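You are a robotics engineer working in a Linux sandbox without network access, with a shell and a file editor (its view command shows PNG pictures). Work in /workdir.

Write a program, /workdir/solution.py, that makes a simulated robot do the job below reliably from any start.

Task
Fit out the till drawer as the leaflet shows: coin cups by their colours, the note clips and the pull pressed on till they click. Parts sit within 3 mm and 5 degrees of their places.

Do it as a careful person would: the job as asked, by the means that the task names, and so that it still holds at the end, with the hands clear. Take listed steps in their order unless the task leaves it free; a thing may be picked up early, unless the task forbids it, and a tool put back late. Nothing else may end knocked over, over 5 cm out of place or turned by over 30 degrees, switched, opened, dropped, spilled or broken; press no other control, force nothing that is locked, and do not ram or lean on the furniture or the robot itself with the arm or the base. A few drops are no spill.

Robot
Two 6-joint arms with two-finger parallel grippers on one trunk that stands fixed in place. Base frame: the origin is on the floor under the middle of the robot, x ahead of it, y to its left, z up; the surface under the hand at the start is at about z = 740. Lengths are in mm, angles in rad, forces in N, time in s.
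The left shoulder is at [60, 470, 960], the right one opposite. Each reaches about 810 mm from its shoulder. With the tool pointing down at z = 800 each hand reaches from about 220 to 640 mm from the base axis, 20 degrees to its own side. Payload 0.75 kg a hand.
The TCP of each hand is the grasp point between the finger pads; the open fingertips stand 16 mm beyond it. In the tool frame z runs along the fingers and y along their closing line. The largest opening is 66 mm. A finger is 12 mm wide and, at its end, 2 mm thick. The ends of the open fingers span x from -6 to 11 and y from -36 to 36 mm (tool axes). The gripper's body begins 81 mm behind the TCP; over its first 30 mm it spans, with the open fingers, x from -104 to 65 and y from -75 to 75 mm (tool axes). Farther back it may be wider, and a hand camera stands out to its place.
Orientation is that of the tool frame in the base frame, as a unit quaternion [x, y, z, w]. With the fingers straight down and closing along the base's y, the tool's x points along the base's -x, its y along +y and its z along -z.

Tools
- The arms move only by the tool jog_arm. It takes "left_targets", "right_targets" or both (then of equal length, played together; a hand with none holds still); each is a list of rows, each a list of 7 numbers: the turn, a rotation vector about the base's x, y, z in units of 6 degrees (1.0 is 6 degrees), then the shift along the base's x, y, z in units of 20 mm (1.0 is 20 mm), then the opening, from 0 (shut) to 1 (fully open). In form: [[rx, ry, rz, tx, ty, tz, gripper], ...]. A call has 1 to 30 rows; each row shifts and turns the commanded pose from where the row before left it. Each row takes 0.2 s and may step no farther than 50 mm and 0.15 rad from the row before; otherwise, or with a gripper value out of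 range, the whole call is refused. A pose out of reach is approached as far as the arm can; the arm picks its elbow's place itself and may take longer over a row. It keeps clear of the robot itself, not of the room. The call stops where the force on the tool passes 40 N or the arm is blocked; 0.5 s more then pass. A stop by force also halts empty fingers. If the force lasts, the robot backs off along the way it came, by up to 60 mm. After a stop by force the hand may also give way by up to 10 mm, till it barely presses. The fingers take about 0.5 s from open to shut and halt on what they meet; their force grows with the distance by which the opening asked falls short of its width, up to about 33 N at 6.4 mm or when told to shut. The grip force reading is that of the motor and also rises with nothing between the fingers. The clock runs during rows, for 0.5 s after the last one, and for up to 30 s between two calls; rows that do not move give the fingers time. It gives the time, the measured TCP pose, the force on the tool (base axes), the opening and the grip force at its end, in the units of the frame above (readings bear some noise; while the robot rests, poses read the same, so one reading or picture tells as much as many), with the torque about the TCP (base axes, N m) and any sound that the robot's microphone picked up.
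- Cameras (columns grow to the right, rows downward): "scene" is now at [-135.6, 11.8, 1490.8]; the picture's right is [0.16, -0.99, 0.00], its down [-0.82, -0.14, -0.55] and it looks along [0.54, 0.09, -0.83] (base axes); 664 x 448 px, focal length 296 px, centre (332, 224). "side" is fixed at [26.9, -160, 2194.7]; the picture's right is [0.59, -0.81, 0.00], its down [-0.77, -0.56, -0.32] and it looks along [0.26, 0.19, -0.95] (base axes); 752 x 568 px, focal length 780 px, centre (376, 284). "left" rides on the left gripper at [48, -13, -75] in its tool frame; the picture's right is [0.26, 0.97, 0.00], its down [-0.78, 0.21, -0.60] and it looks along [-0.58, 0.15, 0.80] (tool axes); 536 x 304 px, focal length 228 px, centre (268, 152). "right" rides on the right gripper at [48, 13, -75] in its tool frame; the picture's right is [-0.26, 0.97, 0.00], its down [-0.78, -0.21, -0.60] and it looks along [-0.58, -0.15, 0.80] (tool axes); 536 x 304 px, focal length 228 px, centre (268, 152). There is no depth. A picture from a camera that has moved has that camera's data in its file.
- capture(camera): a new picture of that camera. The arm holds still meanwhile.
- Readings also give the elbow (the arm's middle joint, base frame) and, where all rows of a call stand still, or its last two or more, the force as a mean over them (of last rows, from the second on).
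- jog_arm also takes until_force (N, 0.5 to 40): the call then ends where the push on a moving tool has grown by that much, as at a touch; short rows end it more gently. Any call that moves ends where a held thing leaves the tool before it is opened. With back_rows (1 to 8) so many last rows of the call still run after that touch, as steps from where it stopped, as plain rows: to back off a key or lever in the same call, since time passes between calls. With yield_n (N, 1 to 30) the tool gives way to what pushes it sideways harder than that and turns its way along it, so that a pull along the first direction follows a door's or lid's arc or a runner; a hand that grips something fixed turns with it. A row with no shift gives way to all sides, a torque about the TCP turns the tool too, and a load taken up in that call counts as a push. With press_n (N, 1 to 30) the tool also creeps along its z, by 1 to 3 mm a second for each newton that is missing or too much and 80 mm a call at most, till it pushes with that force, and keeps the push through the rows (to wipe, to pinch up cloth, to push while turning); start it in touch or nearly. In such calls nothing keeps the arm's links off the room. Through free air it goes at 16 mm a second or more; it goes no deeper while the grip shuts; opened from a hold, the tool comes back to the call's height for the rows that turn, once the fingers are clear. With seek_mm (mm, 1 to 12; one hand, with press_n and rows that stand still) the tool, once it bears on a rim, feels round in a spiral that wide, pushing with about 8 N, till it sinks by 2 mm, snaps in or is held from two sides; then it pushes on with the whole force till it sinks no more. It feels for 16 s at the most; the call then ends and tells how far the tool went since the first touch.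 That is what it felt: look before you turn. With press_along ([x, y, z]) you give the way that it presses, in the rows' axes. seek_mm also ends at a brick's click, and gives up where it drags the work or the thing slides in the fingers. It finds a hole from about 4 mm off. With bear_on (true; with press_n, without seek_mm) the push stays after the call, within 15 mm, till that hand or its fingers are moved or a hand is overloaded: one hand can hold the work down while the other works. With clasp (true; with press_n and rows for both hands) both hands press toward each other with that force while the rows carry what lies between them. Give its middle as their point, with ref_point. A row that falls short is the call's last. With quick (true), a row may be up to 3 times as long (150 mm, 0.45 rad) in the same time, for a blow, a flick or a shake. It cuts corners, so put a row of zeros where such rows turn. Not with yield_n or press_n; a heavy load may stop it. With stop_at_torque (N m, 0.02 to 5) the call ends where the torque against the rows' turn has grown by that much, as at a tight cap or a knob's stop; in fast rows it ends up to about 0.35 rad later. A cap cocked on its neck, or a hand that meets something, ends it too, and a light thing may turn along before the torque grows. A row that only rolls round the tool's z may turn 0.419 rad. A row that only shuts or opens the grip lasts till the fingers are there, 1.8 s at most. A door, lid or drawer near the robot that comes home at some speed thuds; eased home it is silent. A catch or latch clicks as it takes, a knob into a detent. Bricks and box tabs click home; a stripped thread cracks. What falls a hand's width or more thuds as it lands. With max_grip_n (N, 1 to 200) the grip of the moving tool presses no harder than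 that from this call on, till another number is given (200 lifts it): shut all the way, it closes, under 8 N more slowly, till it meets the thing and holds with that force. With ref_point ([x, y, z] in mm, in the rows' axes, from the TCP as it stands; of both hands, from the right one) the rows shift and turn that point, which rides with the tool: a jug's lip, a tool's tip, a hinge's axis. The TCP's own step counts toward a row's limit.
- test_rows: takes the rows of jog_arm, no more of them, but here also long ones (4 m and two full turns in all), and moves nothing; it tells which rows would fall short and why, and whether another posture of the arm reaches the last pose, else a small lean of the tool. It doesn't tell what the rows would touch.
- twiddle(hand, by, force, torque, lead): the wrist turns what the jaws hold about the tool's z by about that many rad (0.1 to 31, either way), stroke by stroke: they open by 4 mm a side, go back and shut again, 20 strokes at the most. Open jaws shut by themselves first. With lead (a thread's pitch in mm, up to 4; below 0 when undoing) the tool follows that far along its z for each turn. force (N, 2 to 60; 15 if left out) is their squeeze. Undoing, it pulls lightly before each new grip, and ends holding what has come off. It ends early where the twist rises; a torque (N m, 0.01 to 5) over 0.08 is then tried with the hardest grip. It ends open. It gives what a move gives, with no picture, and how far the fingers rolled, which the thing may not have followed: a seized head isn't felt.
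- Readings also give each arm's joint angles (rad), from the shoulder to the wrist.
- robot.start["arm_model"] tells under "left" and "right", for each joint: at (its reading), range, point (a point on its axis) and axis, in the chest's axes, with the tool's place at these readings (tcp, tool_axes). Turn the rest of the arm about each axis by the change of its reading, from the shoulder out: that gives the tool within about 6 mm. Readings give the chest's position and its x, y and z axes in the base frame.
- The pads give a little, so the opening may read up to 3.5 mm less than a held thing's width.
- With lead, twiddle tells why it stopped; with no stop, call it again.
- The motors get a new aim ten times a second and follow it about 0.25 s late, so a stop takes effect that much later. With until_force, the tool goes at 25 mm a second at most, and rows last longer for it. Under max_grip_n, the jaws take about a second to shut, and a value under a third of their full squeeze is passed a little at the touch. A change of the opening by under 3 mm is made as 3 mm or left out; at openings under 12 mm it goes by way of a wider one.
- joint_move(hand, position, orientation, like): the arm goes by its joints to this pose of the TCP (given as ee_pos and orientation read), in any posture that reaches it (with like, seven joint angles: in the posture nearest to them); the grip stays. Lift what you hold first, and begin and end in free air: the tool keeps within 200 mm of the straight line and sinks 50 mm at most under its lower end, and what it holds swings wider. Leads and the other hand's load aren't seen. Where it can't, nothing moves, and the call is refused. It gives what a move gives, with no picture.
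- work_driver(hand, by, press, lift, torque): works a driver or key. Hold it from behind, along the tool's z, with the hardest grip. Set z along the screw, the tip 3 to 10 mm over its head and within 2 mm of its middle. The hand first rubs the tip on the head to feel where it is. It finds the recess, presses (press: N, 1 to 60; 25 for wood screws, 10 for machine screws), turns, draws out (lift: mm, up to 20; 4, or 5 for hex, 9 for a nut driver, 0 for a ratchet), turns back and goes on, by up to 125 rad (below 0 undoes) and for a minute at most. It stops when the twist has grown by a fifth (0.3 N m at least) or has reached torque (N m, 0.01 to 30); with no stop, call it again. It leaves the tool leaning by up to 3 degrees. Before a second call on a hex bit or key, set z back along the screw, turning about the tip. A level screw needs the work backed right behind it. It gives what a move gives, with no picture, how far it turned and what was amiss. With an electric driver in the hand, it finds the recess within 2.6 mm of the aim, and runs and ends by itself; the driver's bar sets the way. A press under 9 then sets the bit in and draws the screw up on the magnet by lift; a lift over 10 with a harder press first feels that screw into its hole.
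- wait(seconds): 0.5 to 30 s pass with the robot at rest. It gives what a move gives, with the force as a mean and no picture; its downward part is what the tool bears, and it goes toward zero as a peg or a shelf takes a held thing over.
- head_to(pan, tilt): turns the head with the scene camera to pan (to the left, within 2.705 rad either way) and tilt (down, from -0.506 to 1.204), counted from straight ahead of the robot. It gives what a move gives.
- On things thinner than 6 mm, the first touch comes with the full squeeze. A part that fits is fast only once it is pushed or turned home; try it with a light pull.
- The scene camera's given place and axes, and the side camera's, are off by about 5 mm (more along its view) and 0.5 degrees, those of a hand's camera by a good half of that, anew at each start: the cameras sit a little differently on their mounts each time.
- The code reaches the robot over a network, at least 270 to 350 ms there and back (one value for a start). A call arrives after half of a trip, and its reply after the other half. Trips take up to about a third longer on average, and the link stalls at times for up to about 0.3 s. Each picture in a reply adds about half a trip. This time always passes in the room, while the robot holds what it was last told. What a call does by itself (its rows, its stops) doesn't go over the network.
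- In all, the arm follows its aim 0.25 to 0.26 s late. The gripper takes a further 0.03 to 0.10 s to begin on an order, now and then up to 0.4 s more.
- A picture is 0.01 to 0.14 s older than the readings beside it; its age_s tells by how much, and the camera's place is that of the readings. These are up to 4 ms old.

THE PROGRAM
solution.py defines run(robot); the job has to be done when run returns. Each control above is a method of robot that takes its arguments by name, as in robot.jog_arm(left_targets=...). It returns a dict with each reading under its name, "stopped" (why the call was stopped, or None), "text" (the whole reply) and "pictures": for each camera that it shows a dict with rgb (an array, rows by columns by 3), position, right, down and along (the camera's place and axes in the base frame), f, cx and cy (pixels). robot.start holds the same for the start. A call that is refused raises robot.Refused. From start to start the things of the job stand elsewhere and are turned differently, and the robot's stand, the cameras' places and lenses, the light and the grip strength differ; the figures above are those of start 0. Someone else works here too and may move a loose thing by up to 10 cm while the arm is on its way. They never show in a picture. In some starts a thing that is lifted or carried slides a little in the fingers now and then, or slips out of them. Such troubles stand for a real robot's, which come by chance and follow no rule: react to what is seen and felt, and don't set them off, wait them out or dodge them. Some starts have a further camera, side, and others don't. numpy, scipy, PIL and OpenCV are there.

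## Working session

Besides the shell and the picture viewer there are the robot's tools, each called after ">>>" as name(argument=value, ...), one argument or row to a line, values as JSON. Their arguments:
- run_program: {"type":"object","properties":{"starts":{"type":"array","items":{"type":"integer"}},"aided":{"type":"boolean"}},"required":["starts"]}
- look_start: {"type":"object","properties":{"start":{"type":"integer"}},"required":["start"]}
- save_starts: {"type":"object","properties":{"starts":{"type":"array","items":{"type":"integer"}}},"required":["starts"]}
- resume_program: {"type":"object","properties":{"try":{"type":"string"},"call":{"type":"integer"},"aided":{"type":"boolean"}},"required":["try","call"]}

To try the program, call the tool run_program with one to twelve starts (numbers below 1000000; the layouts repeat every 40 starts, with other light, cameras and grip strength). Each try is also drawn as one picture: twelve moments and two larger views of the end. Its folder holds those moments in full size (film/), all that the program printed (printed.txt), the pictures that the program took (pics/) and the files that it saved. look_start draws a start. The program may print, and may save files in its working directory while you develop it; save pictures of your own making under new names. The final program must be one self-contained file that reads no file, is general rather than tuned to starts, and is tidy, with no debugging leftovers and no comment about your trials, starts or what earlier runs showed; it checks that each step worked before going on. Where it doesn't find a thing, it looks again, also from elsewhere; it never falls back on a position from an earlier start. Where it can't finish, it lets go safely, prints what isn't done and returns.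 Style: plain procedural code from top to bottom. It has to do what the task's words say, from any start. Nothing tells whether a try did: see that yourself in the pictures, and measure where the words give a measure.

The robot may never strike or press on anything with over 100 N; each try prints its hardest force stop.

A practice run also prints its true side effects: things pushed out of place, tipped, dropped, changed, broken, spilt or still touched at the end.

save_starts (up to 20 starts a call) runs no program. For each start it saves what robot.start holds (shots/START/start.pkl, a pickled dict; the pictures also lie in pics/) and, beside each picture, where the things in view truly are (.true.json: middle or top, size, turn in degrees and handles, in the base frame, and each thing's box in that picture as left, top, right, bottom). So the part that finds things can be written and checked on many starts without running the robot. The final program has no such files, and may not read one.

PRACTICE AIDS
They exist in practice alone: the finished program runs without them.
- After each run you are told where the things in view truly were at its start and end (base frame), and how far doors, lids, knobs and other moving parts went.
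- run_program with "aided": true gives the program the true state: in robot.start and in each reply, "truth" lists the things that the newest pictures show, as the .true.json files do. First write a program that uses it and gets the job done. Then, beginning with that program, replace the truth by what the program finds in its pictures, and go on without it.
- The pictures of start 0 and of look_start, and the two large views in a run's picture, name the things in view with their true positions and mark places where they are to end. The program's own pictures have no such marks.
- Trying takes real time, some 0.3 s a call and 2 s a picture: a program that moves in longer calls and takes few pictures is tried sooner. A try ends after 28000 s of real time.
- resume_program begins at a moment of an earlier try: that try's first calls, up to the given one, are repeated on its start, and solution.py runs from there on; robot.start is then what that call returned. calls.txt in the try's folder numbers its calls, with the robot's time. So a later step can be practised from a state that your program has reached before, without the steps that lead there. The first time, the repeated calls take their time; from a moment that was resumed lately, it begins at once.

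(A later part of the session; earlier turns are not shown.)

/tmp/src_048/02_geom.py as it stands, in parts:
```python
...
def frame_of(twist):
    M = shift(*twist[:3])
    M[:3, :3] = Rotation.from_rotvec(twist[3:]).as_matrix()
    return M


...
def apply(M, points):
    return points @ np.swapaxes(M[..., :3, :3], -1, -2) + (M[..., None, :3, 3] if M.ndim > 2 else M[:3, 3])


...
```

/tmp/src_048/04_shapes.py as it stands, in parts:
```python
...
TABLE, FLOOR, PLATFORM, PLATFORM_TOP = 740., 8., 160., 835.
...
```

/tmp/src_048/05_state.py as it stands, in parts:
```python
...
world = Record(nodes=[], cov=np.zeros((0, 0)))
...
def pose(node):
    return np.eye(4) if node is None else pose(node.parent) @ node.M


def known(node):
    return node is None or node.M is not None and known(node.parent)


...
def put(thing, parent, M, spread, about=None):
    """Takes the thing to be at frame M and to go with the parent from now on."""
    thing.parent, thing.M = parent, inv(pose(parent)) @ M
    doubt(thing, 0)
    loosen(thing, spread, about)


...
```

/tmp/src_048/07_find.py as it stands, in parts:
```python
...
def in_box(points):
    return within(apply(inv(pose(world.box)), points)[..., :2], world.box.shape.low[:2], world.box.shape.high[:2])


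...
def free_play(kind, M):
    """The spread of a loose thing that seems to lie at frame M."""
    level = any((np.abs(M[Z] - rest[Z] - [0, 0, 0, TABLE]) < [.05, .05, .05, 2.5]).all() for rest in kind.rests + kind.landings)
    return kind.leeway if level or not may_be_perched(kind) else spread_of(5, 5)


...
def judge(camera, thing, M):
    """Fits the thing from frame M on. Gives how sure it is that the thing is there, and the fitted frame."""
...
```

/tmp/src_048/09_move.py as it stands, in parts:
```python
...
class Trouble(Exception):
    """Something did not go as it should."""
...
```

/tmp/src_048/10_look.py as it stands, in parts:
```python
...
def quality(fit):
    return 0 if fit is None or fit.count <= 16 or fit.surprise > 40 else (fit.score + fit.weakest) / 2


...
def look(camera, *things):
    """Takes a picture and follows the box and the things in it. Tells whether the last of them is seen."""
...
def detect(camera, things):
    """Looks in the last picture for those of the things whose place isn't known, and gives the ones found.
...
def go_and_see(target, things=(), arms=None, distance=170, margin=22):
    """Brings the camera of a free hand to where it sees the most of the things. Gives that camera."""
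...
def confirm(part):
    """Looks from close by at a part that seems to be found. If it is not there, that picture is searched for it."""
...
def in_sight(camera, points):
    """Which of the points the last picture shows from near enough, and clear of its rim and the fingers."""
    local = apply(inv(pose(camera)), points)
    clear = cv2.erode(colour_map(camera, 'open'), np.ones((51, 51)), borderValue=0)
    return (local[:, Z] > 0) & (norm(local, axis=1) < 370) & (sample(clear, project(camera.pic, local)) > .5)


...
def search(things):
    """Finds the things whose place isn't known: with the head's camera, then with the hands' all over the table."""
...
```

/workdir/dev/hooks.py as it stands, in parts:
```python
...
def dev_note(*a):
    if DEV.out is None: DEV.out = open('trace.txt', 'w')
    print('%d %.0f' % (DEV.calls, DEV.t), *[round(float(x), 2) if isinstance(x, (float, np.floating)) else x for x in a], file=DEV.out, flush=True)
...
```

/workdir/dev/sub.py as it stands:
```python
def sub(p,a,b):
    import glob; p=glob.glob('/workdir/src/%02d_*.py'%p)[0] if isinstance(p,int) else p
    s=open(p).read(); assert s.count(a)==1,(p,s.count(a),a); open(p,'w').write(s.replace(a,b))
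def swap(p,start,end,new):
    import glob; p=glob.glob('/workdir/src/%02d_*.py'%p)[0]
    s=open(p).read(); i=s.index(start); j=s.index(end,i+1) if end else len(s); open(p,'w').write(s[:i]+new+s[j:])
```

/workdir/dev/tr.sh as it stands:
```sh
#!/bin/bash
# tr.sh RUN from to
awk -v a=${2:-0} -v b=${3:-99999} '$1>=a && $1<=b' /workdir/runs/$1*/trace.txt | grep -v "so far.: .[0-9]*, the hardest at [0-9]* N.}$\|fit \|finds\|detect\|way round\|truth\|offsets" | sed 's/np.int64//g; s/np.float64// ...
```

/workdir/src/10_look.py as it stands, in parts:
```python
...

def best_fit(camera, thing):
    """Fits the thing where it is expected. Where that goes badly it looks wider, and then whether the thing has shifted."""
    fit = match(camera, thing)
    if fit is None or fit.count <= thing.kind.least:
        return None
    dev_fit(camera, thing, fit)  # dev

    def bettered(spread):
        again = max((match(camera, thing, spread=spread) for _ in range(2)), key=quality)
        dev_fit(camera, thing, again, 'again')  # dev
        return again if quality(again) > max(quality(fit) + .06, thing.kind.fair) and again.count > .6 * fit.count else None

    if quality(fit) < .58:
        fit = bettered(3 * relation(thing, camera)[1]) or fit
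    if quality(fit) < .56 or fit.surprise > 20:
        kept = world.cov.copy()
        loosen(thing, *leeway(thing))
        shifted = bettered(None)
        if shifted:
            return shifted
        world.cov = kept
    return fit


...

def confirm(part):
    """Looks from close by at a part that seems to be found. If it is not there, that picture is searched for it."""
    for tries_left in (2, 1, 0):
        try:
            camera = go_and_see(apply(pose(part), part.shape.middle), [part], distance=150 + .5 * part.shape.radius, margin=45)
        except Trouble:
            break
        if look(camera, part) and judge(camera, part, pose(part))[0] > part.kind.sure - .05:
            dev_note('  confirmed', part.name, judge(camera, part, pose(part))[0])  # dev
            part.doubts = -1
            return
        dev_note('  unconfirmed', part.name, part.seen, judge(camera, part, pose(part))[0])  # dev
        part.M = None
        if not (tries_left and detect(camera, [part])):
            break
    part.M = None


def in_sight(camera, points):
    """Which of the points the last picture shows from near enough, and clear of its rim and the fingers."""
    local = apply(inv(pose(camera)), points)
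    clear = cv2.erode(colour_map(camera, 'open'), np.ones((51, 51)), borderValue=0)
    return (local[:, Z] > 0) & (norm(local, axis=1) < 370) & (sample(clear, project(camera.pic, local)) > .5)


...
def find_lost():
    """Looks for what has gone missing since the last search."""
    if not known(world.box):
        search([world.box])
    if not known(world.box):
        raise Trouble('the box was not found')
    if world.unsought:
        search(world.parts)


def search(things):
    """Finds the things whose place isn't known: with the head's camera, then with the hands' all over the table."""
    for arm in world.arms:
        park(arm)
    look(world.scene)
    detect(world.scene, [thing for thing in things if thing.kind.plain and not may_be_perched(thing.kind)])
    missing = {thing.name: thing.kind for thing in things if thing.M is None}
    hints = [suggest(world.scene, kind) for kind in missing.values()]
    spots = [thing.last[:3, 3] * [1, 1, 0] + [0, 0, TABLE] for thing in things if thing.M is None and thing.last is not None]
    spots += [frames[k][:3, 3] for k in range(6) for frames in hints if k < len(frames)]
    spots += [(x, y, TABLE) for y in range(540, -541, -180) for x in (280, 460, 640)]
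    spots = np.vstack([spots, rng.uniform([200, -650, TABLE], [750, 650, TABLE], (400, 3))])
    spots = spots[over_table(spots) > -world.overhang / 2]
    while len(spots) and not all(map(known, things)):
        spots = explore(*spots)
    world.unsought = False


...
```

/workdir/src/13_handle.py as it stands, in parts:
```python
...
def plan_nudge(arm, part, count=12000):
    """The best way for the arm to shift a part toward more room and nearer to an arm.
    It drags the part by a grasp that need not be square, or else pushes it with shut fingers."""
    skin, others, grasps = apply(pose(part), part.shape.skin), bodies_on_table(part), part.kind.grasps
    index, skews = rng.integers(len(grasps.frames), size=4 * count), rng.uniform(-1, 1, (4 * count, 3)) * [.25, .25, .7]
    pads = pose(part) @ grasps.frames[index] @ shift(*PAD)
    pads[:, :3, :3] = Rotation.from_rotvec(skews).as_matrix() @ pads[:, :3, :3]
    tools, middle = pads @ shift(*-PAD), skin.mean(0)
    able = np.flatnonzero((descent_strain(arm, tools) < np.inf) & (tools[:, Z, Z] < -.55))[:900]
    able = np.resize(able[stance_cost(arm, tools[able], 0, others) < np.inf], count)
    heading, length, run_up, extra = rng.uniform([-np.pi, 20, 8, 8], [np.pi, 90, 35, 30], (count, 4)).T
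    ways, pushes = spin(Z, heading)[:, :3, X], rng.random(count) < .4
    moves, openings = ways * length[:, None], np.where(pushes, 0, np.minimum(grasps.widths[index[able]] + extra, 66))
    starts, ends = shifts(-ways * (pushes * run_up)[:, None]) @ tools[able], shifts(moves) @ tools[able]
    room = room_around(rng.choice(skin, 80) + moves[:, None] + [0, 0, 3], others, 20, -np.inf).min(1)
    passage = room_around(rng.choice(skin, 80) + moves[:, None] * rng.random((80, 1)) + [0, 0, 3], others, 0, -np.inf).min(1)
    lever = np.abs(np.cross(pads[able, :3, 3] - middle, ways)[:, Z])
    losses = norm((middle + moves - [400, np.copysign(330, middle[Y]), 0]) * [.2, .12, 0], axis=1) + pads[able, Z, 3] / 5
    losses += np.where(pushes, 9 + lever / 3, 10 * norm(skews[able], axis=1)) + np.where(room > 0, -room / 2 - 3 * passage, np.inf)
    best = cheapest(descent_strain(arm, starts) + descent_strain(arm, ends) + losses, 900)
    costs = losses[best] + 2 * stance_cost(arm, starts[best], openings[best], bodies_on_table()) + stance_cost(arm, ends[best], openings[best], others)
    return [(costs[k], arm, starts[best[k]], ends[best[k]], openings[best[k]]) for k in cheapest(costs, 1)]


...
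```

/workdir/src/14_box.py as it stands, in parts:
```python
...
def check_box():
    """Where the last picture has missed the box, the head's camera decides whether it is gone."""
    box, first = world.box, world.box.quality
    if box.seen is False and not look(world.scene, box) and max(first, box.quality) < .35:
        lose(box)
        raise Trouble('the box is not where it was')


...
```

```bash
cd /workdir && cat src/14_box.py src/12_plan.py; grep -n "def lose" -A12 src/*.py
```

```text
# ---------------------------------------------------------------- sliding the box within reach

def check_box():
    """Where the last picture has missed the box, the head's camera decides whether it is gone."""
    box, first = world.box, world.box.quality
    if box.seen is False and not look(world.scene, box) and max(first, box.quality) < .35:
        lose(box)
        raise Trouble('the box is not where it was')


def see_box(camera, *things):
    """Like look, for a picture that must show the box."""
    loosen(world.box, spread_of((.3, .3, 0), (0, 0, .06)))
    seen = look(camera, *things)
    check_box()
    return seen


def roomy(arm, frames, openings, place):
    """Some of the tool frames, counted from the box, that have room when the parts before the place are in."""
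    bodies = [(world.box.shape, np.eye(4))] + [(earlier.kind.shape, earlier.M) for earlier in world.places[:place.number]]
    down = frames[:, Z, Z] < -.45
    frames = frames[down][hand_room(arm, frames[down], np.resize(openings, len(frames))[down], bodies, 3, 0) > .5]
    return frames[rng.permutation(len(frames))[:60]]


def clear_of_leaflet(frames):
    """At which tool frames the hand stays in front of the leaflet's plane."""
    leaflet = world.fixtures[0]
    plane = np.array([0, -.838, .545, 0]) @ inv(pose(leaflet)) @ frames if known(leaflet) else np.array([0, 0, 0, np.inf])
    return (plane[..., :3] @ HAND_CORNERS.T).min(-1) + plane[..., 3] > 10


def reach_costs(spots, place, passing=PASSING):
    """How awkward a place is for the arms, with the box at each of the frames. The table must be under the place."""
    def least(arm, frames, openings, run_up=0):
        frames = roomy(arm, frames, openings, place)
        strains = np.max([descent_strain(arm, spots[:, None] @ shift(y=-back) @ frames) for back in {0, run_up}], 0)
        return strains.min(1, initial=HOPELESS, where=clear_of_leaflet(spots[:, None] @ frames))

    kind, firm = place.kind, place.kind.grasps.costs < 2
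    grasps = np.vstack([shift(y=-1.5 * place.way[Y]) @ place.M @ turn @ kind.grasps.frames[firm] for turn in kind.alike])
    sides = [np.sign(pose(part)[Y, 3]) for part in loose_parts() if part.kind is kind and abs(pose(part)[Y, 3]) > 170]
    costs = np.array([least(arm, grasps, kind.grasps.widths[firm] + 4, RUN_UP * place.way[Y])
                      + passing * np.mean(np.array(sides or [0]) == -arm.side) for arm in world.arms])
    if place.way[Y]:
        costs += [least(other(arm), back_wall_grasps()[0], 26) for arm in world.arms]
    support = over_table(apply(spots @ place.M, kind.shape.corners.reshape(-1, 3))).min(1)
    return costs.min(0) + np.clip(5 - support, 0, 20)


def box_paths(goals):
    return np.array([between(pose(world.box), goal, 6) for goal in goals])


def best_spot(places, wedged=None):
    """The frame to which the box is best slid for the places, and off a wedged part, with the parts that are in the way; or None."""
    start, count, first = pose(world.box), 9000, places[:1]
    goals = start @ spin(Z, rng.uniform(-.4, .4, count))
    goals[:, :2, 3] += rng.normal(size=(count, 2)) * rng.uniform(20, 170, (count, 1))
    corners, rim = apply(goals, RIM), np.vstack([np.linspace(a, b, 14) for a, b in zip(RIM, np.roll(RIM, 1, 0))])
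    on_table = (over_table(corners) > (-45 if any(place.kind.snaps for place in first) else 10)) & (corners[..., X] > PLATFORM + 55)
    goals = goals[on_table.all(1) & (norm(goals[:, :2, 3] - [400, 0], axis=1) < 260)][:2500]
    for place in first:
        goals = goals[np.argsort(reach_costs(goals, place) >= HOPELESS, kind='stable')]
    goals = np.concatenate([[start], goals[:500]])
    swept = apply(box_paths(goals), rim)
    costs = norm(goals[:, :3, 3] - start[:3, 3], axis=1) / 100 + 6 * (np.arange(len(goals)) > 0)
    costs += np.maximum(15 - over_table(apply(goals, RIM)).min(1), 0) / 5
    blocked = []
    for thing in [fixture for fixture in world.fixtures if known(fixture)] + loose_parts():
        M = pose(thing)
        outline = ConvexHull(apply(M, thing.shape.corners.reshape(-1, 3))[:, :2]).equations
        room = (swept[..., :2] @ outline[:, :2].T + outline[:, 2]).max(3).min(2)
        blocks = (room.min(1) < min(room[0, 0] - 2, 14)) & ~in_box(M[:3, 3])
        costs += np.where(blocks, np.inf if thing.kind.grasps is None or thing.shape.radius > 100 or thing is wedged else 7, 0)
        costs += 3 * np.maximum(55 - room[:, -1], 0) * (thing is wedged)
        blocked.append((thing, blocks))
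    able = np.flatnonzero(costs < np.inf)
    costs[able] += sum(reach_costs(goals[able], place) * (1 if n else 3) for n, place in enumerate(places))
    costs[0] += 100 * any(onward_costs(place).min() == np.inf for place in first)
    best = costs.argmin()
    dev_note('box cost', costs[0], costs[best], goals[best][:2, 3], gap(start, goals[best])[5] / DEG, [t.name for t, b in blocked if b[best]])  # dev
    return (goals[best], [thing for thing, blocks in blocked if blocks[best]]) if best else None


def grip_box(arm, grasp, width):
    arm.opening = 66.
    travel(arm, shift(z=HOVER) @ pose(world.box) @ grasp)
    see_box(arm.camera)
    arm.opening = width + 14
    slide(arm, shift(z=25) @ pose(world.box) @ grasp, 15)
    slide(arm, pose(world.box) @ grasp, 7)
    set_fingers(arm, 0, max_grip_n=200)
    loosen(world.box, spread_of((2, 2, 0), (0, 0, .7)))
    dev_note('box grip', arm.name, width, arm.width)  # dev
    if not width - 5.5 < arm.width < width + 7:
        raise Trouble('the fingers did not close on the box as they should')


def release_box(arms):
    for arm in arms:
        arm.opening = arm.width + 16
    if arms:
        send(*map(standing, arms))
    for arm in arms:
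        lift(arm)


def box_grips(goal):
    """Which hands take the box by which grasps, to slide it to a frame: both, if they can."""
    grasps, (left, right) = world.box.kind.grasps, world.arms
    frames = pose(world.box) @ grasps.frames
    around = bodies_on_table(world.box, *(place.part for place in world.places))
    costs = [stance_cost(arm, frames, grasps.widths + 14, bodies_on_table()) + grasps.costs
             + stance_cost(arm, goal @ grasps.frames, grasps.widths + 16, around) for arm in world.arms]
    span = cdist(frames[:, :3, 3], frames[:, :3, 3])
    pairs = np.where(span > 170, costs[0][:, None] + costs[1] - span / 60, np.inf)
    for i, j in zip(*np.unravel_index(cheapest(pairs.ravel(), 40), pairs.shape)):
        imagine(left, frames[i])
        left.sweep = [(0, 0, HOVER)]
        room = arm_room(right, backward(right.side, np.array([frames[j], shift(z=HOVER) @ frames[j]])), 20, bodies_of(left))
        imagine(left)
        left.sweep = ()
        if room.min() > 15:
            return [(left, i), (right, j)]
    side, index = np.unravel_index(np.argmin(costs), np.shape(costs))
    if costs[side][index] == np.inf:
        raise Trouble('the box cannot be gripped')
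    return [(world.arms[side], index)]


def slide_box(goal):
    grips = box_grips(goal)
    arms = [arm for arm, _ in grips]
    for arm in world.arms:
        park(arm)
    for arm, index in grips:
        grip_box(arm, world.box.kind.grasps.frames[index], world.box.kind.grasps.widths[index])
    start = pose(world.box)
    path = between(start, goal, 4 + int(np.abs(apply(goal, RIM) - apply(start, RIM)).max() / 12))[1:]
    holds = [inv(start) @ wanted(arm) for arm in arms]
    try:
        send(*[(arm, rows_along(arm, backward(arm.side, path @ hold))) for arm, hold in zip(arms, holds)])
    finally:
        moved = np.mean([gap(start, arm.M @ inv(hold)) for arm, hold in zip(arms, holds)], 0)
        put(world.box, None, shift(*moved[:2]) @ start @ spin(Z, moved[5]), world.box.kind.leeway)
        release_box(arms)
    see_box(arms[-1].camera)
    dev_note('slid', gap(pose(world.box), goal) * [1, 1, 1, 57, 57, 57])  # dev


def move_aside(part, keep_off):
    """Sets a part down elsewhere."""
    unusual = np.arange(len(part.kind.rests))[:, None] >= part.kind.usual
    onward = np.tile((part.kind.rest_costs + 10 * unusual).min(0), (2, 1))
    for _ in range(5):
        _, arm, index, extra = best_pick([part], onward)
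        hold = arm, part.kind.grasps.frames[index], part.kind.grasps.widths[index]
        spots = (free_spot(part, rest, [hold], keep_off) for rest, cost in zip(part.kind.rests, part.kind.rest_costs[:, index]) if cost < np.inf)
        M = next((M for M in spots if M is not None), None)
        if M is None:
            onward[int(arm is world.arms[1])] = np.inf
        elif take(part, arm, index, extra):
            take_up(arm)
            return set_down(arm, M)
    raise Trouble('the %s cannot be moved aside' % part.name)


def bring_box(places, wedged=None):
    """Slides the box to where it stands safely and the arms reach the places well, or off a wedged part. False if that is not worth it."""
    empty_hands()
    take_stock()
    for n in range(1 if wedged else 3):
        find_lost()
        spot = best_spot(places, wedged)
        if spot is None:
            return n > 0
        goal, parts = spot
        for part in parts:
            if part.misses > 2:
                make_room(part, places)
                raise Trouble('the %s is in the way of the box' % part.name)
            move_aside(part, [(world.box_room, M) for M in box_paths([goal])[0]])
        slide_box(goal)
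    return True


def make_room(part, places):
    """For a part that cannot be taken: slides the box off it, or else pushes the part."""
    part.misses = 0
    if not inspect(part):
        return lose(part)
    skin = apply(pose(part), part.shape.skin)
    beside_box = not in_box(skin.mean(0)) and room_around(skin, [(world.box.shape, pose(world.box))], 30, -np.inf).min() < 25
    if not (beside_box and bring_box(places, part)):
        nudge(part)
# ---------------------------------------------------------------- planning a part's way into the box

# Balls that fill the hand, as (x, y, z, radius, share of the opening).
BALLS = np.array([(x, s * y, z, r, s / 2) for s in (-1, 1) for x, y, z, r in [(2.6, 2, 10, 7), (2, 6, -4, 12), (0, 11, -24, 19), (0, 15, -52, 28)]]
                 + [(0, y, -96, 36, 0) for y in (-50, 0, 50)] + [(45, 0, -84, 28, 0), (-75, 0, -112, 42, 0), (0, 0, -160, 55, 0)])


def study(kind):
    """Works out which two grasps leave room for each other, and which ones the table allows in each way of resting."""
    grasps = kind.grasps
    centres = apply(grasps.frames, BALLS[:, :3] + (grasps.widths + 14)[:, None, None] * BALLS[:, 4:] * [0, 1, 0]).astype('f4')
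    kind.apart = np.ones((len(centres), len(centres)), bool)
    for a, b in np.ndindex(len(BALLS), len(BALLS)):
        kind.apart &= cdist(centres[:, a], centres[:, b], 'sqeuclidean') > (BALLS[a, 3] + BALLS[b, 3] + 4) ** 2
    frames = [shift(z=TABLE) @ rest @ grasps.frames for rest in kind.rests]
    kind.rest_costs = np.array([np.where((hand_room(world.arms[0], M, grasps.widths + 12, []) > 1.5) & (M[:, Z, Z] < -.45),
                                         4 * (1 + M[:, Z, Z]), np.inf) for M in frames])


def goal_of(place, short=0):
    """The frame in which the part is home, or that far short of it."""
    return pose(world.box) @ shift(*-short * place.way) @ place.M


def back_wall_grasps():
    """The grasps by which the box can be held against the pull, and their costs."""
    frames = world.box.kind.grasps.frames
    aside = np.abs(apply(frames, PAD[None])[:, 0, X])
    return frames[aside < 100], aside[aside < 100] / 25


def holding_costs(arm, *bodies):
    frames, costs = back_wall_grasps()
    return costs + stance_cost(arm, pose(world.box) @ frames, 24, bodies_on_table() + list(bodies))


def placing_costs(arm, place, frames, widths, short):
    """The cost of bringing the part that near to its place: for each way round that it may go in, and each grasp."""
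    goal, bodies = goal_of(place, short), bodies_on_table(*strays())
    holding = holding_costs(other(arm)).min() if place.way[Y] else 0
    return holding + np.array([np.maximum(stance_cost(arm, goal @ turn @ frames, widths + 4, bodies),
                                          strain(arm, goal_of(place, RUN_UP) @ turn @ frames)) for turn in place.kind.alike])


def direct_costs(arm, place):
    """The placing costs of the held part, as it lies in the fingers."""
    part = arm.held
    costs = placing_costs(arm, place, inv(part.M)[None] @ shift(z=-1), part.width + 1, 1.5 * part.kind.snaps)[:, 0]
    return costs + (np.inf if part.kind.grasps.costs[grasp_of(part)] >= 2 else 0)


def onward_costs(place):
    """For each arm and grasp: the cost of getting the part home from there, with changes of grip where they help."""
    kind, grasps = place.kind, place.kind.grasps
    firm = grasps.costs < 2
    costs = np.full((2, len(firm)), np.inf)
    costs[:, firm] = [placing_costs(arm, place, grasps.frames[firm], grasps.widths[firm], 1.5 * place.way[Y]).min(0) for arm in world.arms]
    for _ in range(3):
        taking = costs + grasps.costs
        passed = np.where(kind.apart, taking[::-1, None], np.inf).min(2) + place.passing[:, None]
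        lifted = (kind.rest_costs[:, None] + taking).min(2) + place.setting
        costs = np.minimum(costs, np.minimum(passed, (kind.rest_costs + lifted.min(2, keepdims=True)).min(1)))
    return costs


def best_pick(parts, onward, whim=0):
    """The part, arm, grasp and opening to begin with."""
    choices = []
    for part in parts:
        grasps, bodies = part.kind.grasps, bodies_on_table(part)
        for arm, ahead in zip(world.arms, onward):
            able = np.flatnonzero(ahead < np.inf)
            for extra, fee in [(13, 0), (5, 2)] if len(able) else []:
                costs = stance_cost(arm, pose(part) @ grasps.frames[able], np.minimum(grasps.widths[able] + extra, 66), bodies)
                rise = apply(pose(part) @ grasps.frames[able], PAD[None])[:, 0, Z] - pose(part)[Z, 3]
                costs += (grasps.costs + ahead)[able] + fee + (whim + 3 * part.misses) * rng.random(len(able))
                costs -= rise / 3 * (part.shape.radius > 100)
                choices.append((costs.min(), part, arm, able[costs.argmin()], extra))
    cost, *choice = min(choices, key=lambda choice: choice[0], default=[np.inf])
    dev_note('pick cost', cost, [c.name for c in choice[:2]], choice[2:])  # dev
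    if cost == np.inf:
        parts[0].misses += 3 * bool(choices)
        raise Trouble('no way to take a %s and get it to its place' % parts[0].name)
    return choice


def meeting(giver, grasp, width):
    """A tool frame for the giver at which the other hand can come and take the part by the grasp; or None."""
    taker, count = other(giver), 6000
    frames = np.tile(np.eye(4), (count, 1, 1))
    frames[:, :3, :3] = Rotation.from_quat(rng.normal(size=(count, 4))).as_matrix()
    frames[:, :3, 3] = rng.uniform([260, -130, 860], [480, 130, 1030], (count, 3))
    takes, back = frames @ giver.held.M @ grasp, shift(z=-55)
    costs = sum(strain(arm, M) + strain(arm, M @ back) for arm, M in [(giver, frames), (taker, takes)]) + frames[:, Z, 3] / 100
    costs += np.maximum(150 - over_table((frames @ giver.held.M)[:, :3, 3]), 0) / 40
    found, taker.opening, was = None, min(width + 20, 66), taker.opening
    for k in cheapest(costs, 12):
        imagine(taker, parking(taker))
        if arm_room(giver, backward(giver.side, frames[k:k + 1]), 30)[0] > 25:
            imagine(giver, frames[k])
            rooms = arm_room(taker, backward(taker.side, np.array([takes[k] @ back, takes[k]])), 30)
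            if rooms[0] > 8 and rooms[1] > 1.5:
                found = frames[k]
                break
    taker.opening = was
    for arm in world.arms:
        imagine(arm)
    return found


def free_spot(part, rest, holds, keep_off=()):
    """A frame at which the part can rest in the given way, with room for each hold (arm, grasp, width); or None."""
    frames = standing_at(rng.uniform([190, -650, -np.pi], [720, 650, np.pi], (5000, 3))) @ rest
    costs = sum(strain(arm, frames @ grasp) for arm, grasp, _ in holds) + norm(frames[:, :3, 3] - pose(part)[:3, 3], axis=1) / 150
    inside = over_table(apply(frames, part.shape.corners.reshape(-1, 3))).min(1)
    costs += np.where(inside > 15, np.maximum(70 - inside, 0) / 20, np.inf)
    best, bodies = cheapest(costs, 1200), bodies_on_table(part) + list(keep_off)
    room = room_around(apply(shift(z=13) @ frames[best], part.shape.skin[::3]), bodies, 25, -np.inf).min(1, initial=25)
    room[room_around(apply(shift(z=4) @ frames[best], part.shape.skin[::3]), bodies, 4, -np.inf).min(1, initial=4) < 3.5] = 0
    costs[best] += np.where(room > 8, (25 - room) / 3, np.inf)
    best = best[cheapest(costs[best], 50)]
    costs = costs[best] + sum(stance_cost(arm, frames[best] @ grasp, width + 13, bodies) for arm, grasp, width in holds)
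    return frames[best[costs.argmin()]] if costs.min(initial=np.inf) < np.inf else None
src/09_move.py:18:def lose(thing):
src/09_move.py-19-    """Forgets where a thing is."""
src/09_move.py-20-    thing.last, arm = pose(thing), arm_of(thing)
src/09_move.py-21-    thing.parent, thing.M, world.unsought = None, None, True
src/09_move.py-22-    if arm:
src/09_move.py-23-        arm.held = None
src/09_move.py-24-
src/09_move.py-25-
src/09_move.py-26-def start_anew(arm):
src/09_move.py-27-    """Counts from where the arm stands, as the aim of its motors is no longer known."""
src/09_move.py-28-    arm.want, arm.aim, arm.synced = arm.q, arm.q + arm.sag + FRICTION * arm.way, False
src/09_move.py-29-
src/09_move.py-30-
```

```bash
cd /workdir/dev && cp -r ../src /tmp/src_050 && cat sub.py && python3 - <<'E'
from sub import *
sub(10, '''def best_fit(camera, thing):''', '''def is_sunk(thing, fit):
    """Whether the fit would put a seated part through the box's floor."""
    return thing.parent is world.box and apply(thing.M @ frame_of(fit.twist), thing.shape.corners)[..., Z].min() < FLOOR - 4.5


def best_fit(camera, thing):''')
sub(10, '''        return again if quality(again) > max(quality(fit) + .06, thing.kind.fair) and again.count > .6 * fit.count else None
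''', '''        better = quality(again) > max(quality(fit) + .06, thing.kind.fair)
        return again if better and again.count > .6 * fit.count and not is_sunk(thing, again) else None
''')
sub(10, '''    if not known(world.box):
        search([world.box])
    if not known(world.box):
        raise Trouble('the box was not found')
    if world.unsought:
''', '''    unsought = world.unsought
    if not known(world.box):
        search([world.box])
    if not known(world.box):
        raise Trouble('the box was not found')
    if unsought:
''')
sub(10, '''    look(world.scene)
    detect(world.scene, [thing for thing in things if''', '''    look(world.scene)
    check_box()
    detect(world.scene, [thing for thing in things if''')
sub(14, '''    box, first = world.box, world.box.quality
    if box.seen is False and not''', '''    box, first = world.box, world.box.quality
    if known(box) and box.seen is False and not''')
sub(13, '''np.where(room > 0, -room / 2 - 3 * passage, np.inf)
''', '''np.where(room > 0, -room / 2 - 3 * passage, np.inf)
    losses[(passage < -2) & in_box(middle)] = np.inf
''')
E
grep -n "def in_box" -A6 ../src/*.py; grep -n "FLOOR" ../src/04_shapes.py | head -3; grep -n "def apply" -A6 ../src/02_geom.py; grep -n "corners" ../src/03_solid.py
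```

```text
def sub(p,a,b):
    import glob; p=glob.glob('/workdir/src/%02d_*.py'%p)[0] if isinstance(p,int) else p
    s=open(p).read(); assert s.count(a)==1,(p,s.count(a),a); open(p,'w').write(s.replace(a,b))
def swap(p,start,end,new):
    import glob; p=glob.glob('/workdir/src/%02d_*.py'%p)[0]
    s=open(p).read(); i=s.index(start); j=s.index(end,i+1) if end else len(s); open(p,'w').write(s[:i]+new+s[j:])
../src/07_find.py:81:def in_box(points):
../src/07_find.py-82-    return within(apply(inv(pose(world.box)), points)[..., :2], world.box.shape.low[:2], world.box.shape.high[:2])
../src/07_find.py-83-
../src/07_find.py-84-
../src/07_find.py-85-def relief():
../src/07_find.py-86-    """The heights of what is known to lie on the table, in cells of a millimetre."""
../src/07_find.py-87-    heights = np.full(2 * RELIEF_MIDDLE[::-1], TABLE, 'f4')
3:TABLE, FLOOR, PLATFORM, PLATFORM_TOP = 740., 8., 160., 835.
52:def apply(M, points):
53-    return points @ np.swapaxes(M[..., :3, :3], -1, -2) + (M[..., None, :3, 3] if M.ndim > 2 else M[:3, 3])
54-
55-
56-def unit(v):
57-    return v / (norm(v, axis=-1, keepdims=True) + 1e-12)
58-
27:def faces(corners):
28:    planes = ConvexHull(corners).equations
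52:    for k, corners in enumerate(pieces):
53:        planes = faces(corners)
54:        on = (np.abs(corners @ planes[:, :3].T + planes[:, 3]) < 1e-5) * 1
56:            length = norm(corners[i] - corners[j])
62:def openness(planes, corners, plane):
64:    corners = corners[np.abs(corners @ plane[:3] + plane[3]) < 1e-5]
65:    spots = rng.dirichlet(np.full(len(corners), .6), 60) @ corners + .05 * plane[:3]
77:    for corners in pieces:
78:        for a, b, c in corners[ConvexHull(corners).simplices]:
88:    corners = np.array([np.resize(c, (MOST_CORNERS, 3)) for c in pieces])
100:    low, high = corners.min((0, 1)), corners.max((0, 1))
101:    return Record(corners=corners, planes=planes, points=points[real], tangents=tangents[real], colour=colour,
109:    added = dict(corners=more.corners + offset, points=more.points + offset, inner=more.inner + offset,
```

```bash
cd /workdir/dev && python3 st.py 050 -3 -2 -1 | cut -c1-200; ./tr.sh 050_start154 943 1290 160
```

```text
144 -3 c c c c c c
144 -2 @75 L49 L49 R10 SLID0 SLID1
144 -1 @1343
145 -3 c c c c c c c
145 -2 @71 SLID3
145 -1 @975
146 -3 c c c c c c
146 -2 @63 R10 SLID2
146 -1 @977
147 -3 c c c c c c
147 -2 @65 L49 [89]!the grey cup is not where! c L49 L10 SLID2
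147 -1 @1007 c SLID2
148 -3 c c c c c c
148 -2 @65 L10 SLID1
148 -1 @987
149 -3 c c c c c c
149 -2 @64
149 -1 @1047
150 -3 c c c c c c
150 -2 @69
150 -1 @1048
151 -3 c c c c c c
151 -2 @65 SLID1
151 -1 @1044
152 -3 c c c c c c
152 -2 @60 L10 SLID3 SLID3
152 -1 @1195 SLID1
154 -3 c c c c c c
154 -2 @60 SLID3
154 -1 @1106
155 -3 u c c c c c c
155 -2 @159 L49 L49 L10 SLID3 SLID2
155 -1 @1222
156 -3 c c c c c c
156 -2 @66 L10 SLID3
156 -1 @1012
943 1990 RESULT note clip True True [-0.03 -0.2  -0.04] [0.27 0.11 0.69]
943 1990 STEP 18 pull cpu 69 real 3029
943 1990 pick cost 2.6 ['pull', 'left'] [(68), 13]
950 2003 pick cost 2.6 ['pull', 'left'] [(68), 13]
954 2008 TROUBLE the pull is not where it was
961 2026   unconfirmed pull True 0.27
1014 2139   unconfirmed pull False 0.06
1021 2156   unconfirmed pull True 0.25
1023 2163   unconfirmed pull False 0.03
1035 2192   unconfirmed pull True 0.25
1060 2245 TROUBLE no pull is to be found
1066 2255   confirmed pull 0.51
1066 2255 pick cost 2.6 ['pull', 'left'] [(68), 13]
1073 2267 closed left pull 10.0 9.4
1074 2270 direct [2.34  inf]
1074 2270 change 18.09 8.59
1078 2276 doubt 0.76
1080 2280 doubt 0.49
1083 2284 aim [ -0.9  -12.07  -1.6 ] [ -0.74 -11.96  -0.88]
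1086 2288 aim [-0.64 -9.82 -0.3 ] [-0.59 -9.67 -0.25]
1089 2304 pressed 1.46 [-5.8, 8.6, 4.7]
1091 2304 height [ 1.19 -1.01  0.36] [ 1.59 -0.9   2.2 ]
1096 2314 box grip right 10 9.8
1096 2314 MARK P12
1097 2317   reply jog_arm None {'heard': 'snap'}
1099 2320 pressed -1.31 [-3.1, 3.7, 6.1]
1101 2320 height [ 1.48 -0.    1.05] [1.85 0.1  2.81]
1106 2329 RESULT pull True True [ 0.42 -0.43 -0.11] [0.54 0.14 0.87]
1106 2329 STEP -1 pull cpu 106 real 3459
```

```bash
cd /workdir/dev && awk '$1>=943 && $1<=966 || $1>=1058 && $1<=1075' ../runs/050_start154/trace.txt | grep -v truth | sed 's/np.int64//g; s/np.float64//g' | cut -c1-150; ls ../runs/050_start154/v | awk -F. '$1>=1990 && $1<=2030' | tr '\n' ' '
```

```text
943 1990     fit r box  n113 s0.39 w0.29 u2 d1.0 BAD
943 1990     fit r box again n113 s0.39 w0.29 u1 d1.2 BAD
943 1990     fit r box again n108 s0.74 w0.69 u1 d2.8 
943 1990     fit r note clip  n104 s0.82 w0.81 u1 d0.2 
943 1990 RESULT note clip True True [-0.03 -0.2  -0.04] [0.27 0.11 0.69]
943 1990 STEP 18 pull cpu 69 real 3029
943 1990 pick cost 2.6 ['pull', 'left'] [(68), 13]
947 1998     fit l box  n173 s0.65 w0.51 u1 d1.0 
947 1998     fit l pull  n172 s0.64 w0.60 u0 d0.9 
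949 2001     fit l pull  n181 s0.01 w0.00 u0 d0.3 BAD
949 2001     fit l pull again n181 s0.02 w0.01 u0 d0.6 BAD
949 2001     fit l pull again n157 s0.03 w0.00 u2 d9.0 BAD
950 2003 pick cost 2.6 ['pull', 'left'] [(68), 13]
952 2005     fit l box  n152 s0.71 w0.55 u1 d0.5 
952 2005     fit l pull  n179 s0.00 w0.00 u0 d0.0 BAD
952 2005     fit l pull again n178 s0.00 w0.00 u0 d0.0 BAD
952 2005     fit l pull again n171 s0.00 w0.00 u0 d0.0 BAD
954 2008     fit l pull  n203 s0.00 w0.00 u0 d0.0 BAD
954 2008     fit l pull again n205 s0.00 w0.00 u0 d0.0 BAD
954 2008     fit l pull again n215 s0.00 w0.00 u0 d0.0 BAD
954 2008 TROUBLE the pull is not where it was
957 2017     fit s box  n202 s0.74 w0.70 u1 d0.3 
957 2017   finds scene {}
959 2021     fit l box  n362 s0.68 w0.58 u0 d0.3 
959 2021     fit l rail  n40 s0.81 w0.79 u0 d0.1 
959 2021     fit l rack  n40 s0.68 w0.64 u0 d0.3 
959 2021   finds left {}
959 2021   finds left {'pull': [0.62, 0.61, 0.34, 0.33]}
959 2021     fit l pull  n177 s0.67 w0.57 u0 d0.0 
959 2021   detect pull 0.62 [331. 127. 748.] True
961 2026     fit l box  n163 s0.60 w0.53 u3 d1.1 
961 2026     fit l box again n163 s0.59 w0.51 u2 d1.2 
961 2026     fit l pull  n187 s0.53 w0.44 u1 d0.3 
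961 2026     fit l pull again n187 s0.54 w0.45 u1 d0.6 
961 2026     fit l pull again n187 s0.54 w0.45 u1 d0.4 
961 2026   unconfirmed pull True 0.27
961 2026   finds left {'pull': [0.33, 0.27, 0.12, 0.12]}
964 2035   finds right {}
964 2035   finds right {'pull': [0.39, 0.3, 0.26, 0.24]}
1060 2245   finds right {}
1060 2245   finds right {'pull': []}
1060 2245 TROUBLE no pull is to be found
1062 2247     fit s box  n203 s0.75 w0.71 u0 d0.1 
1062 2247   finds scene {}
1064 2252     fit l box  n301 s0.72 w0.69 u0 d0.6 
1064 2252     fit l rail  n30 s0.82 w0.82 u0 d0.1 
1064 2252   finds left {}
1064 2252   finds left {'pull': [0.63, 0.35, 0.35, 0.34]}
1064 2252     fit l pull  n158 s0.66 w0.62 u0 d0.0 
1064 2252   detect pull 0.63 [331. 128. 748.] True
1066 2255     fit l box  n140 s0.69 w0.65 u1 d0.6 
1066 2255     fit l pull  n182 s0.54 w0.48 u1 d0.1 
1066 2255     fit l pull again n182 s0.54 w0.48 u1 d0.1 
1066 2255     fit l pull again n182 s0.53 w0.47 u0 d0.2 
1066 2255   confirmed pull 0.51
1066 2255 pick cost 2.6 ['pull', 'left'] [(68), 13]
1068 2260     fit l box  n276 s0.67 w0.58 u2 d0.8 
1068 2260     fit l pull  n171 s0.62 w0.56 u0 d0.5 
1070 2262     fit l box  n92 s0.68 w0.61 u0 d0.1 
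1070 2262     fit l pull  n181 s0.54 w0.39 u1 d0.1 
1070 2262     fit l pull again n181 s0.55 w0.39 u1 d0.1 
1070 2262     fit l pull again n181 s0.56 w0.39 u1 d0.1 
1073 2267 closed left pull 10.0 9.4
1074 2270 direct [2.34  inf]
1074 2270 change 18.09 8.59
```

```bash
cd /workdir/dev && python3 - <<'E'
from sub import *
swap(10, 'def confirm(part):', 'def in_sight(', '''def confirm(part):
    """Looks from close by at a part that seems to be found. If it is not surely there, that picture is searched for it."""
    for tries_left in (2, 1, 0):
        try:
            camera = go_and_see(apply(pose(part), part.shape.middle), [part], distance=150 + .5 * part.shape.radius, margin=45)
        except Trouble:
            break
        seen = look(camera, part)
        if seen and judge(camera, part, pose(part))[0] > part.kind.sure - .05:
            dev_note('  confirmed', part.name, judge(camera, part, pose(part))[0])  # dev
            part.doubts = -1
            return
        dev_note('  unconfirmed', part.name, part.seen, judge(camera, part, pose(part))[0])  # dev
        M, part.M = part.M, None
        if not tries_left or not detect(camera, [part]) and not seen:
            break
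        if part.M is None:
            put(part, None, M, free_play(part.kind, M))
    part.M = None


''')
E
cd /workdir && cat src/09_move.py src/05_state.py
```

```text
# ---------------------------------------------------------------- moving the arms

# For each joint: by how many rad friction holds it back, and how many N mm a rad of lag gives.
FRICTION, STIFFNESS = np.array([5, 10.5, 6, 2.5, 2.5, 3.5]) / 1000, np.array([90, 200, 200, 55, 108, 30]) * 1000


class Trouble(Exception):
    """Something did not go as it should."""


def complain(trouble):
    dev_note('TROUBLE', trouble)  # dev
    if str(trouble) != world.last_trouble:
        print('Trouble:', trouble)
    world.last_trouble = str(trouble)


def lose(thing):
    """Forgets where a thing is."""
    thing.last, arm = pose(thing), arm_of(thing)
    thing.parent, thing.M, world.unsought = None, None, True
    if arm:
        arm.held = None


def start_anew(arm):
    """Counts from where the arm stands, as the aim of its motors is no longer known."""
    arm.want, arm.aim, arm.synced = arm.q, arm.q + arm.sag + FRICTION * arm.way, False


def send(*moves, **options):
    """Plays rows; each move is (arm, rows)."""
    count = max(len(rows) for _, rows in moves)
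    try:
        reply = world.robot.jog_arm(**{arm.name + '_targets': rows + standing(arm, count - len(rows))[1] for arm, rows in moves}, **options)
    except world.robot.Refused as refusal:
        reply = dict(stopped=str(refusal))
    else:
        take_readings(reply)
    short = 'out of reach' in reply.get('text', '')
    far_off = short and any(norm(gap(arm.M, wanted(arm))[:3]) > 15 for arm, _ in moves)
    for arm, _ in moves:
        if reply['stopped'] or short or 'press_n' in options:
            start_anew(arm)
    for arm in world.arms:
        if arm.held and arm.width < arm.held.width - 1.5:
            lose(arm.held)
            raise Trouble('a part slipped out of the fingers')
    if (reply['stopped'] or far_off) and 'press_n' not in options:
        raise Trouble(reply['stopped'] or 'a hand cannot reach that far')


def rows_to(arm, aims):
    """The rows that give the joints these aims, one after the other."""
    frames, rows = forward(arm.side, np.transpose([arm.aim, *aims])), []
    for twist in map(gap, frames, frames[1:]):
        count = int(max(norm(twist[:3]) / 49, norm(twist[3:]) / .148)) + 1
        rows += count * [[*twist[3:] / count / (6 * DEG), *twist[:3] / count / 20, arm.opening / 66]]
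    arm.aim, arm.parked = aims[-1], False
    return rows


def rows_along(arm, path):
    """The rows that lead the joints through a path. Their aims run ahead by what friction and weight take from them."""
    aims = []
    for q in path - arm.offset - arm.slack:
        arm.way, arm.want = np.clip(arm.way + (q - arm.want) / .0005, -1, 1), q
        aims.append(q + arm.sag + FRICTION * arm.way)
    return rows_to(arm, aims)


def shove(arm, force):
    """The move that lets a tool, where it is held up, bear with a force for a moment."""
    step = force @ joint_twists(arm.side, arm.q, apply(forward(arm.side, arm.q), PAD))[:3] / STIFFNESS
    return arm, rows_to(arm, arm.aim + np.outer([.33, .67, 1, 1, 1, .67, .33, 0], step))


def learn_sag(arm, share):
    """Takes that share of the joints' miss for sag."""
    missed = share * (arm.want - arm.q)
    arm.want, arm.sag = arm.want - missed, arm.sag + missed


def jog(arm, path, learning=1., **options):
    """Goes through a path of the joints."""
    rows = rows_along(arm, path)
    for k in range(0, len(rows), 30):
        send((arm, rows[k:k + 30]), **options)
    dev_jog(arm, not learning)  # dev
    learn_sag(arm, learning)


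def standing(arm, count=1):
    return arm, count * [[0] * 6 + [arm.opening / 66]]


def set_fingers(arm, opening, **options):
    arm.opening = min(opening, 66.)
    send(standing(arm), **options)


def press(arm, way, force, reach, **options):
    """Goes on along a direction, by that many mm or so, till the tool pushes with the force."""
    ahead = forward(arm.side, backward(arm.side, shift(*20 * way) @ arm.M) - arm.offset - arm.slack)
    way = unit(gap(forward(arm.side, arm.q), ahead)[:3])
    send(standing(arm, min(30, 8 + int(reach / 3))), press_n=force, press_along=way.tolist(), **options)


def paced(side, path, pace):
    """Cuts a path into rows of about that many mm, with a gentle start and end."""
    frames = forward(side, path.T)
    done = np.cumsum([0] + [max(norm(twist[:3]), 300 * norm(twist[3:]), 1e-6) for twist in map(gap, frames, frames[1:])])
    steps = np.r_[.5, np.ones(int(done[-1] / pace)), .5]
    return np.transpose([np.interp(np.cumsum(steps) / steps.sum() * done[-1], done, q) for q in path.T])


def between(start, goal, count=12):
    twist, shares = gap(start, goal), np.linspace(0, 1, count)[:, None]
    frames = np.tile(start, (count, 1, 1))
    frames[:, :3, :3] = Rotation.from_rotvec(shares * twist[3:]).as_matrix() @ start[:3, :3]
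    frames[:, :3, 3] += shares * twist[:3]
    return frames


def wanted(arm):
    """The tool frame that was last asked for; in free air, the one that was reached."""
    return forward(arm.side, arm.want + arm.offset + arm.slack)


def slide(arm, M, pace=12, **options):
    """Leads the tool straight to a frame."""
    path = backward(arm.side, between(wanted(arm), M))
    if np.abs(np.diff(path, axis=0)).max() > .4:
        raise Trouble('the wrist would have to turn over')
    jog(arm, paced(arm.side, np.clip(path, JOINT_LOW - .1, JOINT_HIGH + .1), pace), **options)


def settle(arm, M, way, learning):
    """Draws back and comes to a tool frame along a direction, so that each joint has taken up its friction."""
    if norm(gap(arm.M, M) * [1, 1, 1, 150, 150, 150]) > 80:
        raise Trouble('the hand is too far from where it should be')
    q = backward(arm.side, M)
    back = backward(arm.side, shift(*-14 * way) @ M) - q
    back = np.copysign(np.maximum(np.abs(back), [.012, .022, .018, .016, .016, .02]), back)
    jog(arm, q + np.outer([1, *np.linspace(1, 0, 8)], back), learning)


def lift(arm, height=HOVER, **options):
    slide(arm, shift(z=height) @ arm.M, 15, **options)


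def keeps_over_table(arm, path):
    """Whether a held part comes no nearer to the table's edge on the way than it has to."""
    inside = over_table((forward(arm.side, path.T) @ arm.held.M)[:, :3, 3]) if arm.held else [np.inf]
    return min(inside) > min(inside[0], inside[-1], 100) - 8


def route(arm, goal):
    """A path of the joints that keeps clear of everything."""
    start = backward(arm.side, arm.M)
    ends = arm_room(arm, np.array([start, goal]))
    for attempt in range(60):
        stops = [start, goal]
        if attempt:
            rise = shift(*rng.normal(size=2) * 2 * attempt, rng.uniform(15, 40 + 12 * min(attempt, 16)))
            first, last = (backward(arm.side, rise @ forward(arm.side, q)) for q in stops)
            middle = (first + last) / 2 + rng.normal(size=6) * min(.015 * attempt, .5)
            stops[1:1] = np.clip([first, middle, last], np.maximum(JOINT_LOW, [-9, -9, .65, -9, -9, -9]), JOINT_HIGH)
        path = np.vstack([np.linspace(a, b, 10) for a, b in zip(stops, stops[1:])])
        probes = paced(arm.side, path, 25)
        ahead = 25 * np.arange(len(probes))
        needed = np.minimum(20, np.minimum(ends[0] + .1 * ahead, ends[1] + .1 * ahead[::-1]) - 2)
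        if (attempt > 30 or keeps_over_table(arm, path)) and (arm_room(arm, probes) > needed).all():
            return path
    raise Trouble('no clear way for the %s arm' % arm.name)


def joint_move(arm, M):
    """After this, the aim that the motors follow is known."""
    aim, before = backward(arm.side, M), arm.q
    try:
        take_readings(world.robot.joint_move(hand=arm.name, position=M[:3, 3].tolist(), like=np.insert(aim, 2, 0).tolist(),
                                             orientation=Rotation.from_matrix(M[:3, :3]).as_quat().tolist()))
    except world.robot.Refused:
        return
    arm.aim, arm.want, arm.way, arm.synced = aim, arm.q, np.clip((arm.q - before) / .005, -1, 1), True
    arm.sag = arm.aim - arm.q - FRICTION * arm.way


def travel(arm, M):
    if not arm.synced:
        joint_move(arm, shift(z=8) @ forward(arm.side, arm.q))
    jog(arm, paced(arm.side, route(arm, backward(arm.side, M)), 32 if arm.held else 42))


def parking(arm):
    return shift(330, 560 * arm.side, 1000) @ spin(Z, 30 * DEG * arm.side) @ spin(Y, np.pi)


def park(arm):
    if not arm.parked:
        travel(arm, parking(arm))
        arm.parked = True
# ---------------------------------------------------------------- what is known, and how well

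world = Record(nodes=[], cov=np.zeros((0, 0)))


def spread_of(mm, degrees):
    return np.diag(np.r_[np.broadcast_to(mm, 3), np.broadcast_to(degrees, 3) * DEG] ** 2)


def add_node(name, parent, M, spread, shape=None, **more):
    """Something with six unknowns in the filter. Its frame M is counted from its parent's and is None till found."""
    n = len(world.cov)
    node = Record(name=name, parent=parent, M=M, shape=shape, slot=slice(n, n + 6), side=0, **more)
    world.nodes.append(node)
    world.cov = np.pad(world.cov, (0, 6))
    doubt(node, spread)
    return node


def doubt(node, spread):
    world.cov[node.slot] = world.cov[:, node.slot] = 0
    world.cov[node.slot, node.slot] = spread


def pose(node):
    return np.eye(4) if node is None else pose(node.parent) @ node.M


def known(node):
    return node is None or node.M is not None and known(node.parent)


def loosen(thing, spread, about=None):
    """Adds doubt about the thing's place, counted in the given frame, else in the base's axes at the thing."""
    M = pose(thing)
    turn = adjoint(inv(M) @ (shift(*M[:3, 3]) if about is None else about))
    world.cov[thing.slot, thing.slot] += turn @ spread @ turn.T


def put(thing, parent, M, spread, about=None):
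    """Takes the thing to be at frame M and to go with the parent from now on."""
    thing.parent, thing.M = parent, inv(pose(parent)) @ M
    doubt(thing, 0)
    loosen(thing, spread, about)


def sway(node):
    """How the node's frame moves, as a twist in the base frame, with each of the filter's unknowns."""
    J = np.zeros((6, len(world.cov)))
    while node is not None:
        if node.side:
            J[:, node.slot] = J[:, node.play.slot] = joint_twists(node.side, backward(node.side, node.M))
        else:
            J[:, node.slot] = adjoint(pose(node))
        node = node.parent
    return J


def relation(thing, viewer):
    """How the thing's frame, seen from the viewer, moves with the unknowns; and the spread that this gives."""
    J = adjoint(inv(pose(thing))) @ (sway(thing) - sway(viewer))
    return J, J @ world.cov @ J.T + spread_of(.02, .01)


def learn(thing, viewer, fit):
    """Takes a fit of the thing in the viewer's picture into the filter."""
    J, spread = relation(thing, viewer)
    gain = world.cov @ J.T @ inv(np.eye(6) + fit.info @ (spread + spread_of(.08, .04)))
    change = gain @ fit.pull
    world.cov = world.cov - gain @ fit.info @ J @ world.cov
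    world.cov = (world.cov + world.cov.T) / 2
    for node in world.nodes:
        if node.side:
            node.offset = node.offset + change[node.slot]
            node.slack = node.slack + change[node.play.slot]
            node.M = forward(node.side, node.q + node.offset + node.slack)
        elif node.M is not None:
            node.M = node.M @ frame_of(change[node.slot])


def camera_frame(shot):
    M = shift(*shot['position'])
    M[:3, :3] = Rotation.from_matrix(np.array([shot['right'], shot['down'], shot['along']]).T).as_matrix()
    return M


def sharpen(side, q, point, place):
    """The joint angles next to q that bring a point of the tool to the place read for it."""
    near = apply(forward(side, q), point)
    return q + np.linalg.pinv(joint_twists(side, q, near)[:3]) @ (place - near)


def read_joints(reply, name, side):
    return sharpen(side, np.delete(np.array(reply[name + '_joint angles'], float), 2), np.zeros(3), reply[name + '_ee_pos'])


def add_arm(name, side, start):
    q = read_joints(start, name, side)
    arm = add_node(name, None, forward(side, q), spread_of(np.array([1, .7, .7]) * DEG, (2.2, 2.2, 2.8)), hand_shape(side),
                   q=q, offset=np.zeros(6), slack=np.zeros(6), width=66., opening=66., held=None, parked=False, sweep=())
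    arm.side, arm.play = side, add_node(name + ' play', None, None, spread_of(0, 0))
    arm.camera = add_node(name, arm, inv(arm.M) @ camera_frame(start['pictures'][name]), spread_of((2.5, 2.5, 5), .4))
    arm.camera.pic, arm.lens = picture(start['pictures'][name]), arm.camera.M[:3, 3].copy()
    arm.fingers = [add_node(name + ' finger', arm, shift(y=33 * s), spread_of(.15, .15), finger_shape(s)) for s in (-1, 1)]
    skins = [finger.shape.skin for finger in arm.fingers] + [arm.shape.skin]
    arm.skin = np.vstack(skins)
    arm.spreads = np.repeat([[0, -1, 0], [0, 1, 0], [0, 0, 0]], [len(points) for points in skins], 0)
    arm.margins = np.clip(-arm.skin[:, Z] - 15, 0, 60) / 10
    return arm


def take_readings(reply):
    """Counts clicks and brings the arms' frames up to date. A joint that has moved has a new share of its play."""
    world.clicks += any(sound in str(reply.get('heard')) for sound in ('click', 'snap'))
    for arm in world.arms:
        q, arm.width = read_joints(reply, arm.name, arm.side), reply[arm.name + '_width']
        travel = np.abs(q - arm.q)
        if travel.max() > .004:
            arm.slack = np.zeros(6)
            doubt(arm.play, spread_of(.03 * DEG, .09))
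            world.cov[arm.slot, arm.slot] += min(travel.max(), 1) * spread_of(.01 * DEG, .03)
        arm.q, arm.M = q, forward(arm.side, q + arm.offset + arm.slack)
        for finger, s in zip(arm.fingers, (-1, 1)):
            finger.M[Y, 3] = s * arm.width / 2
```

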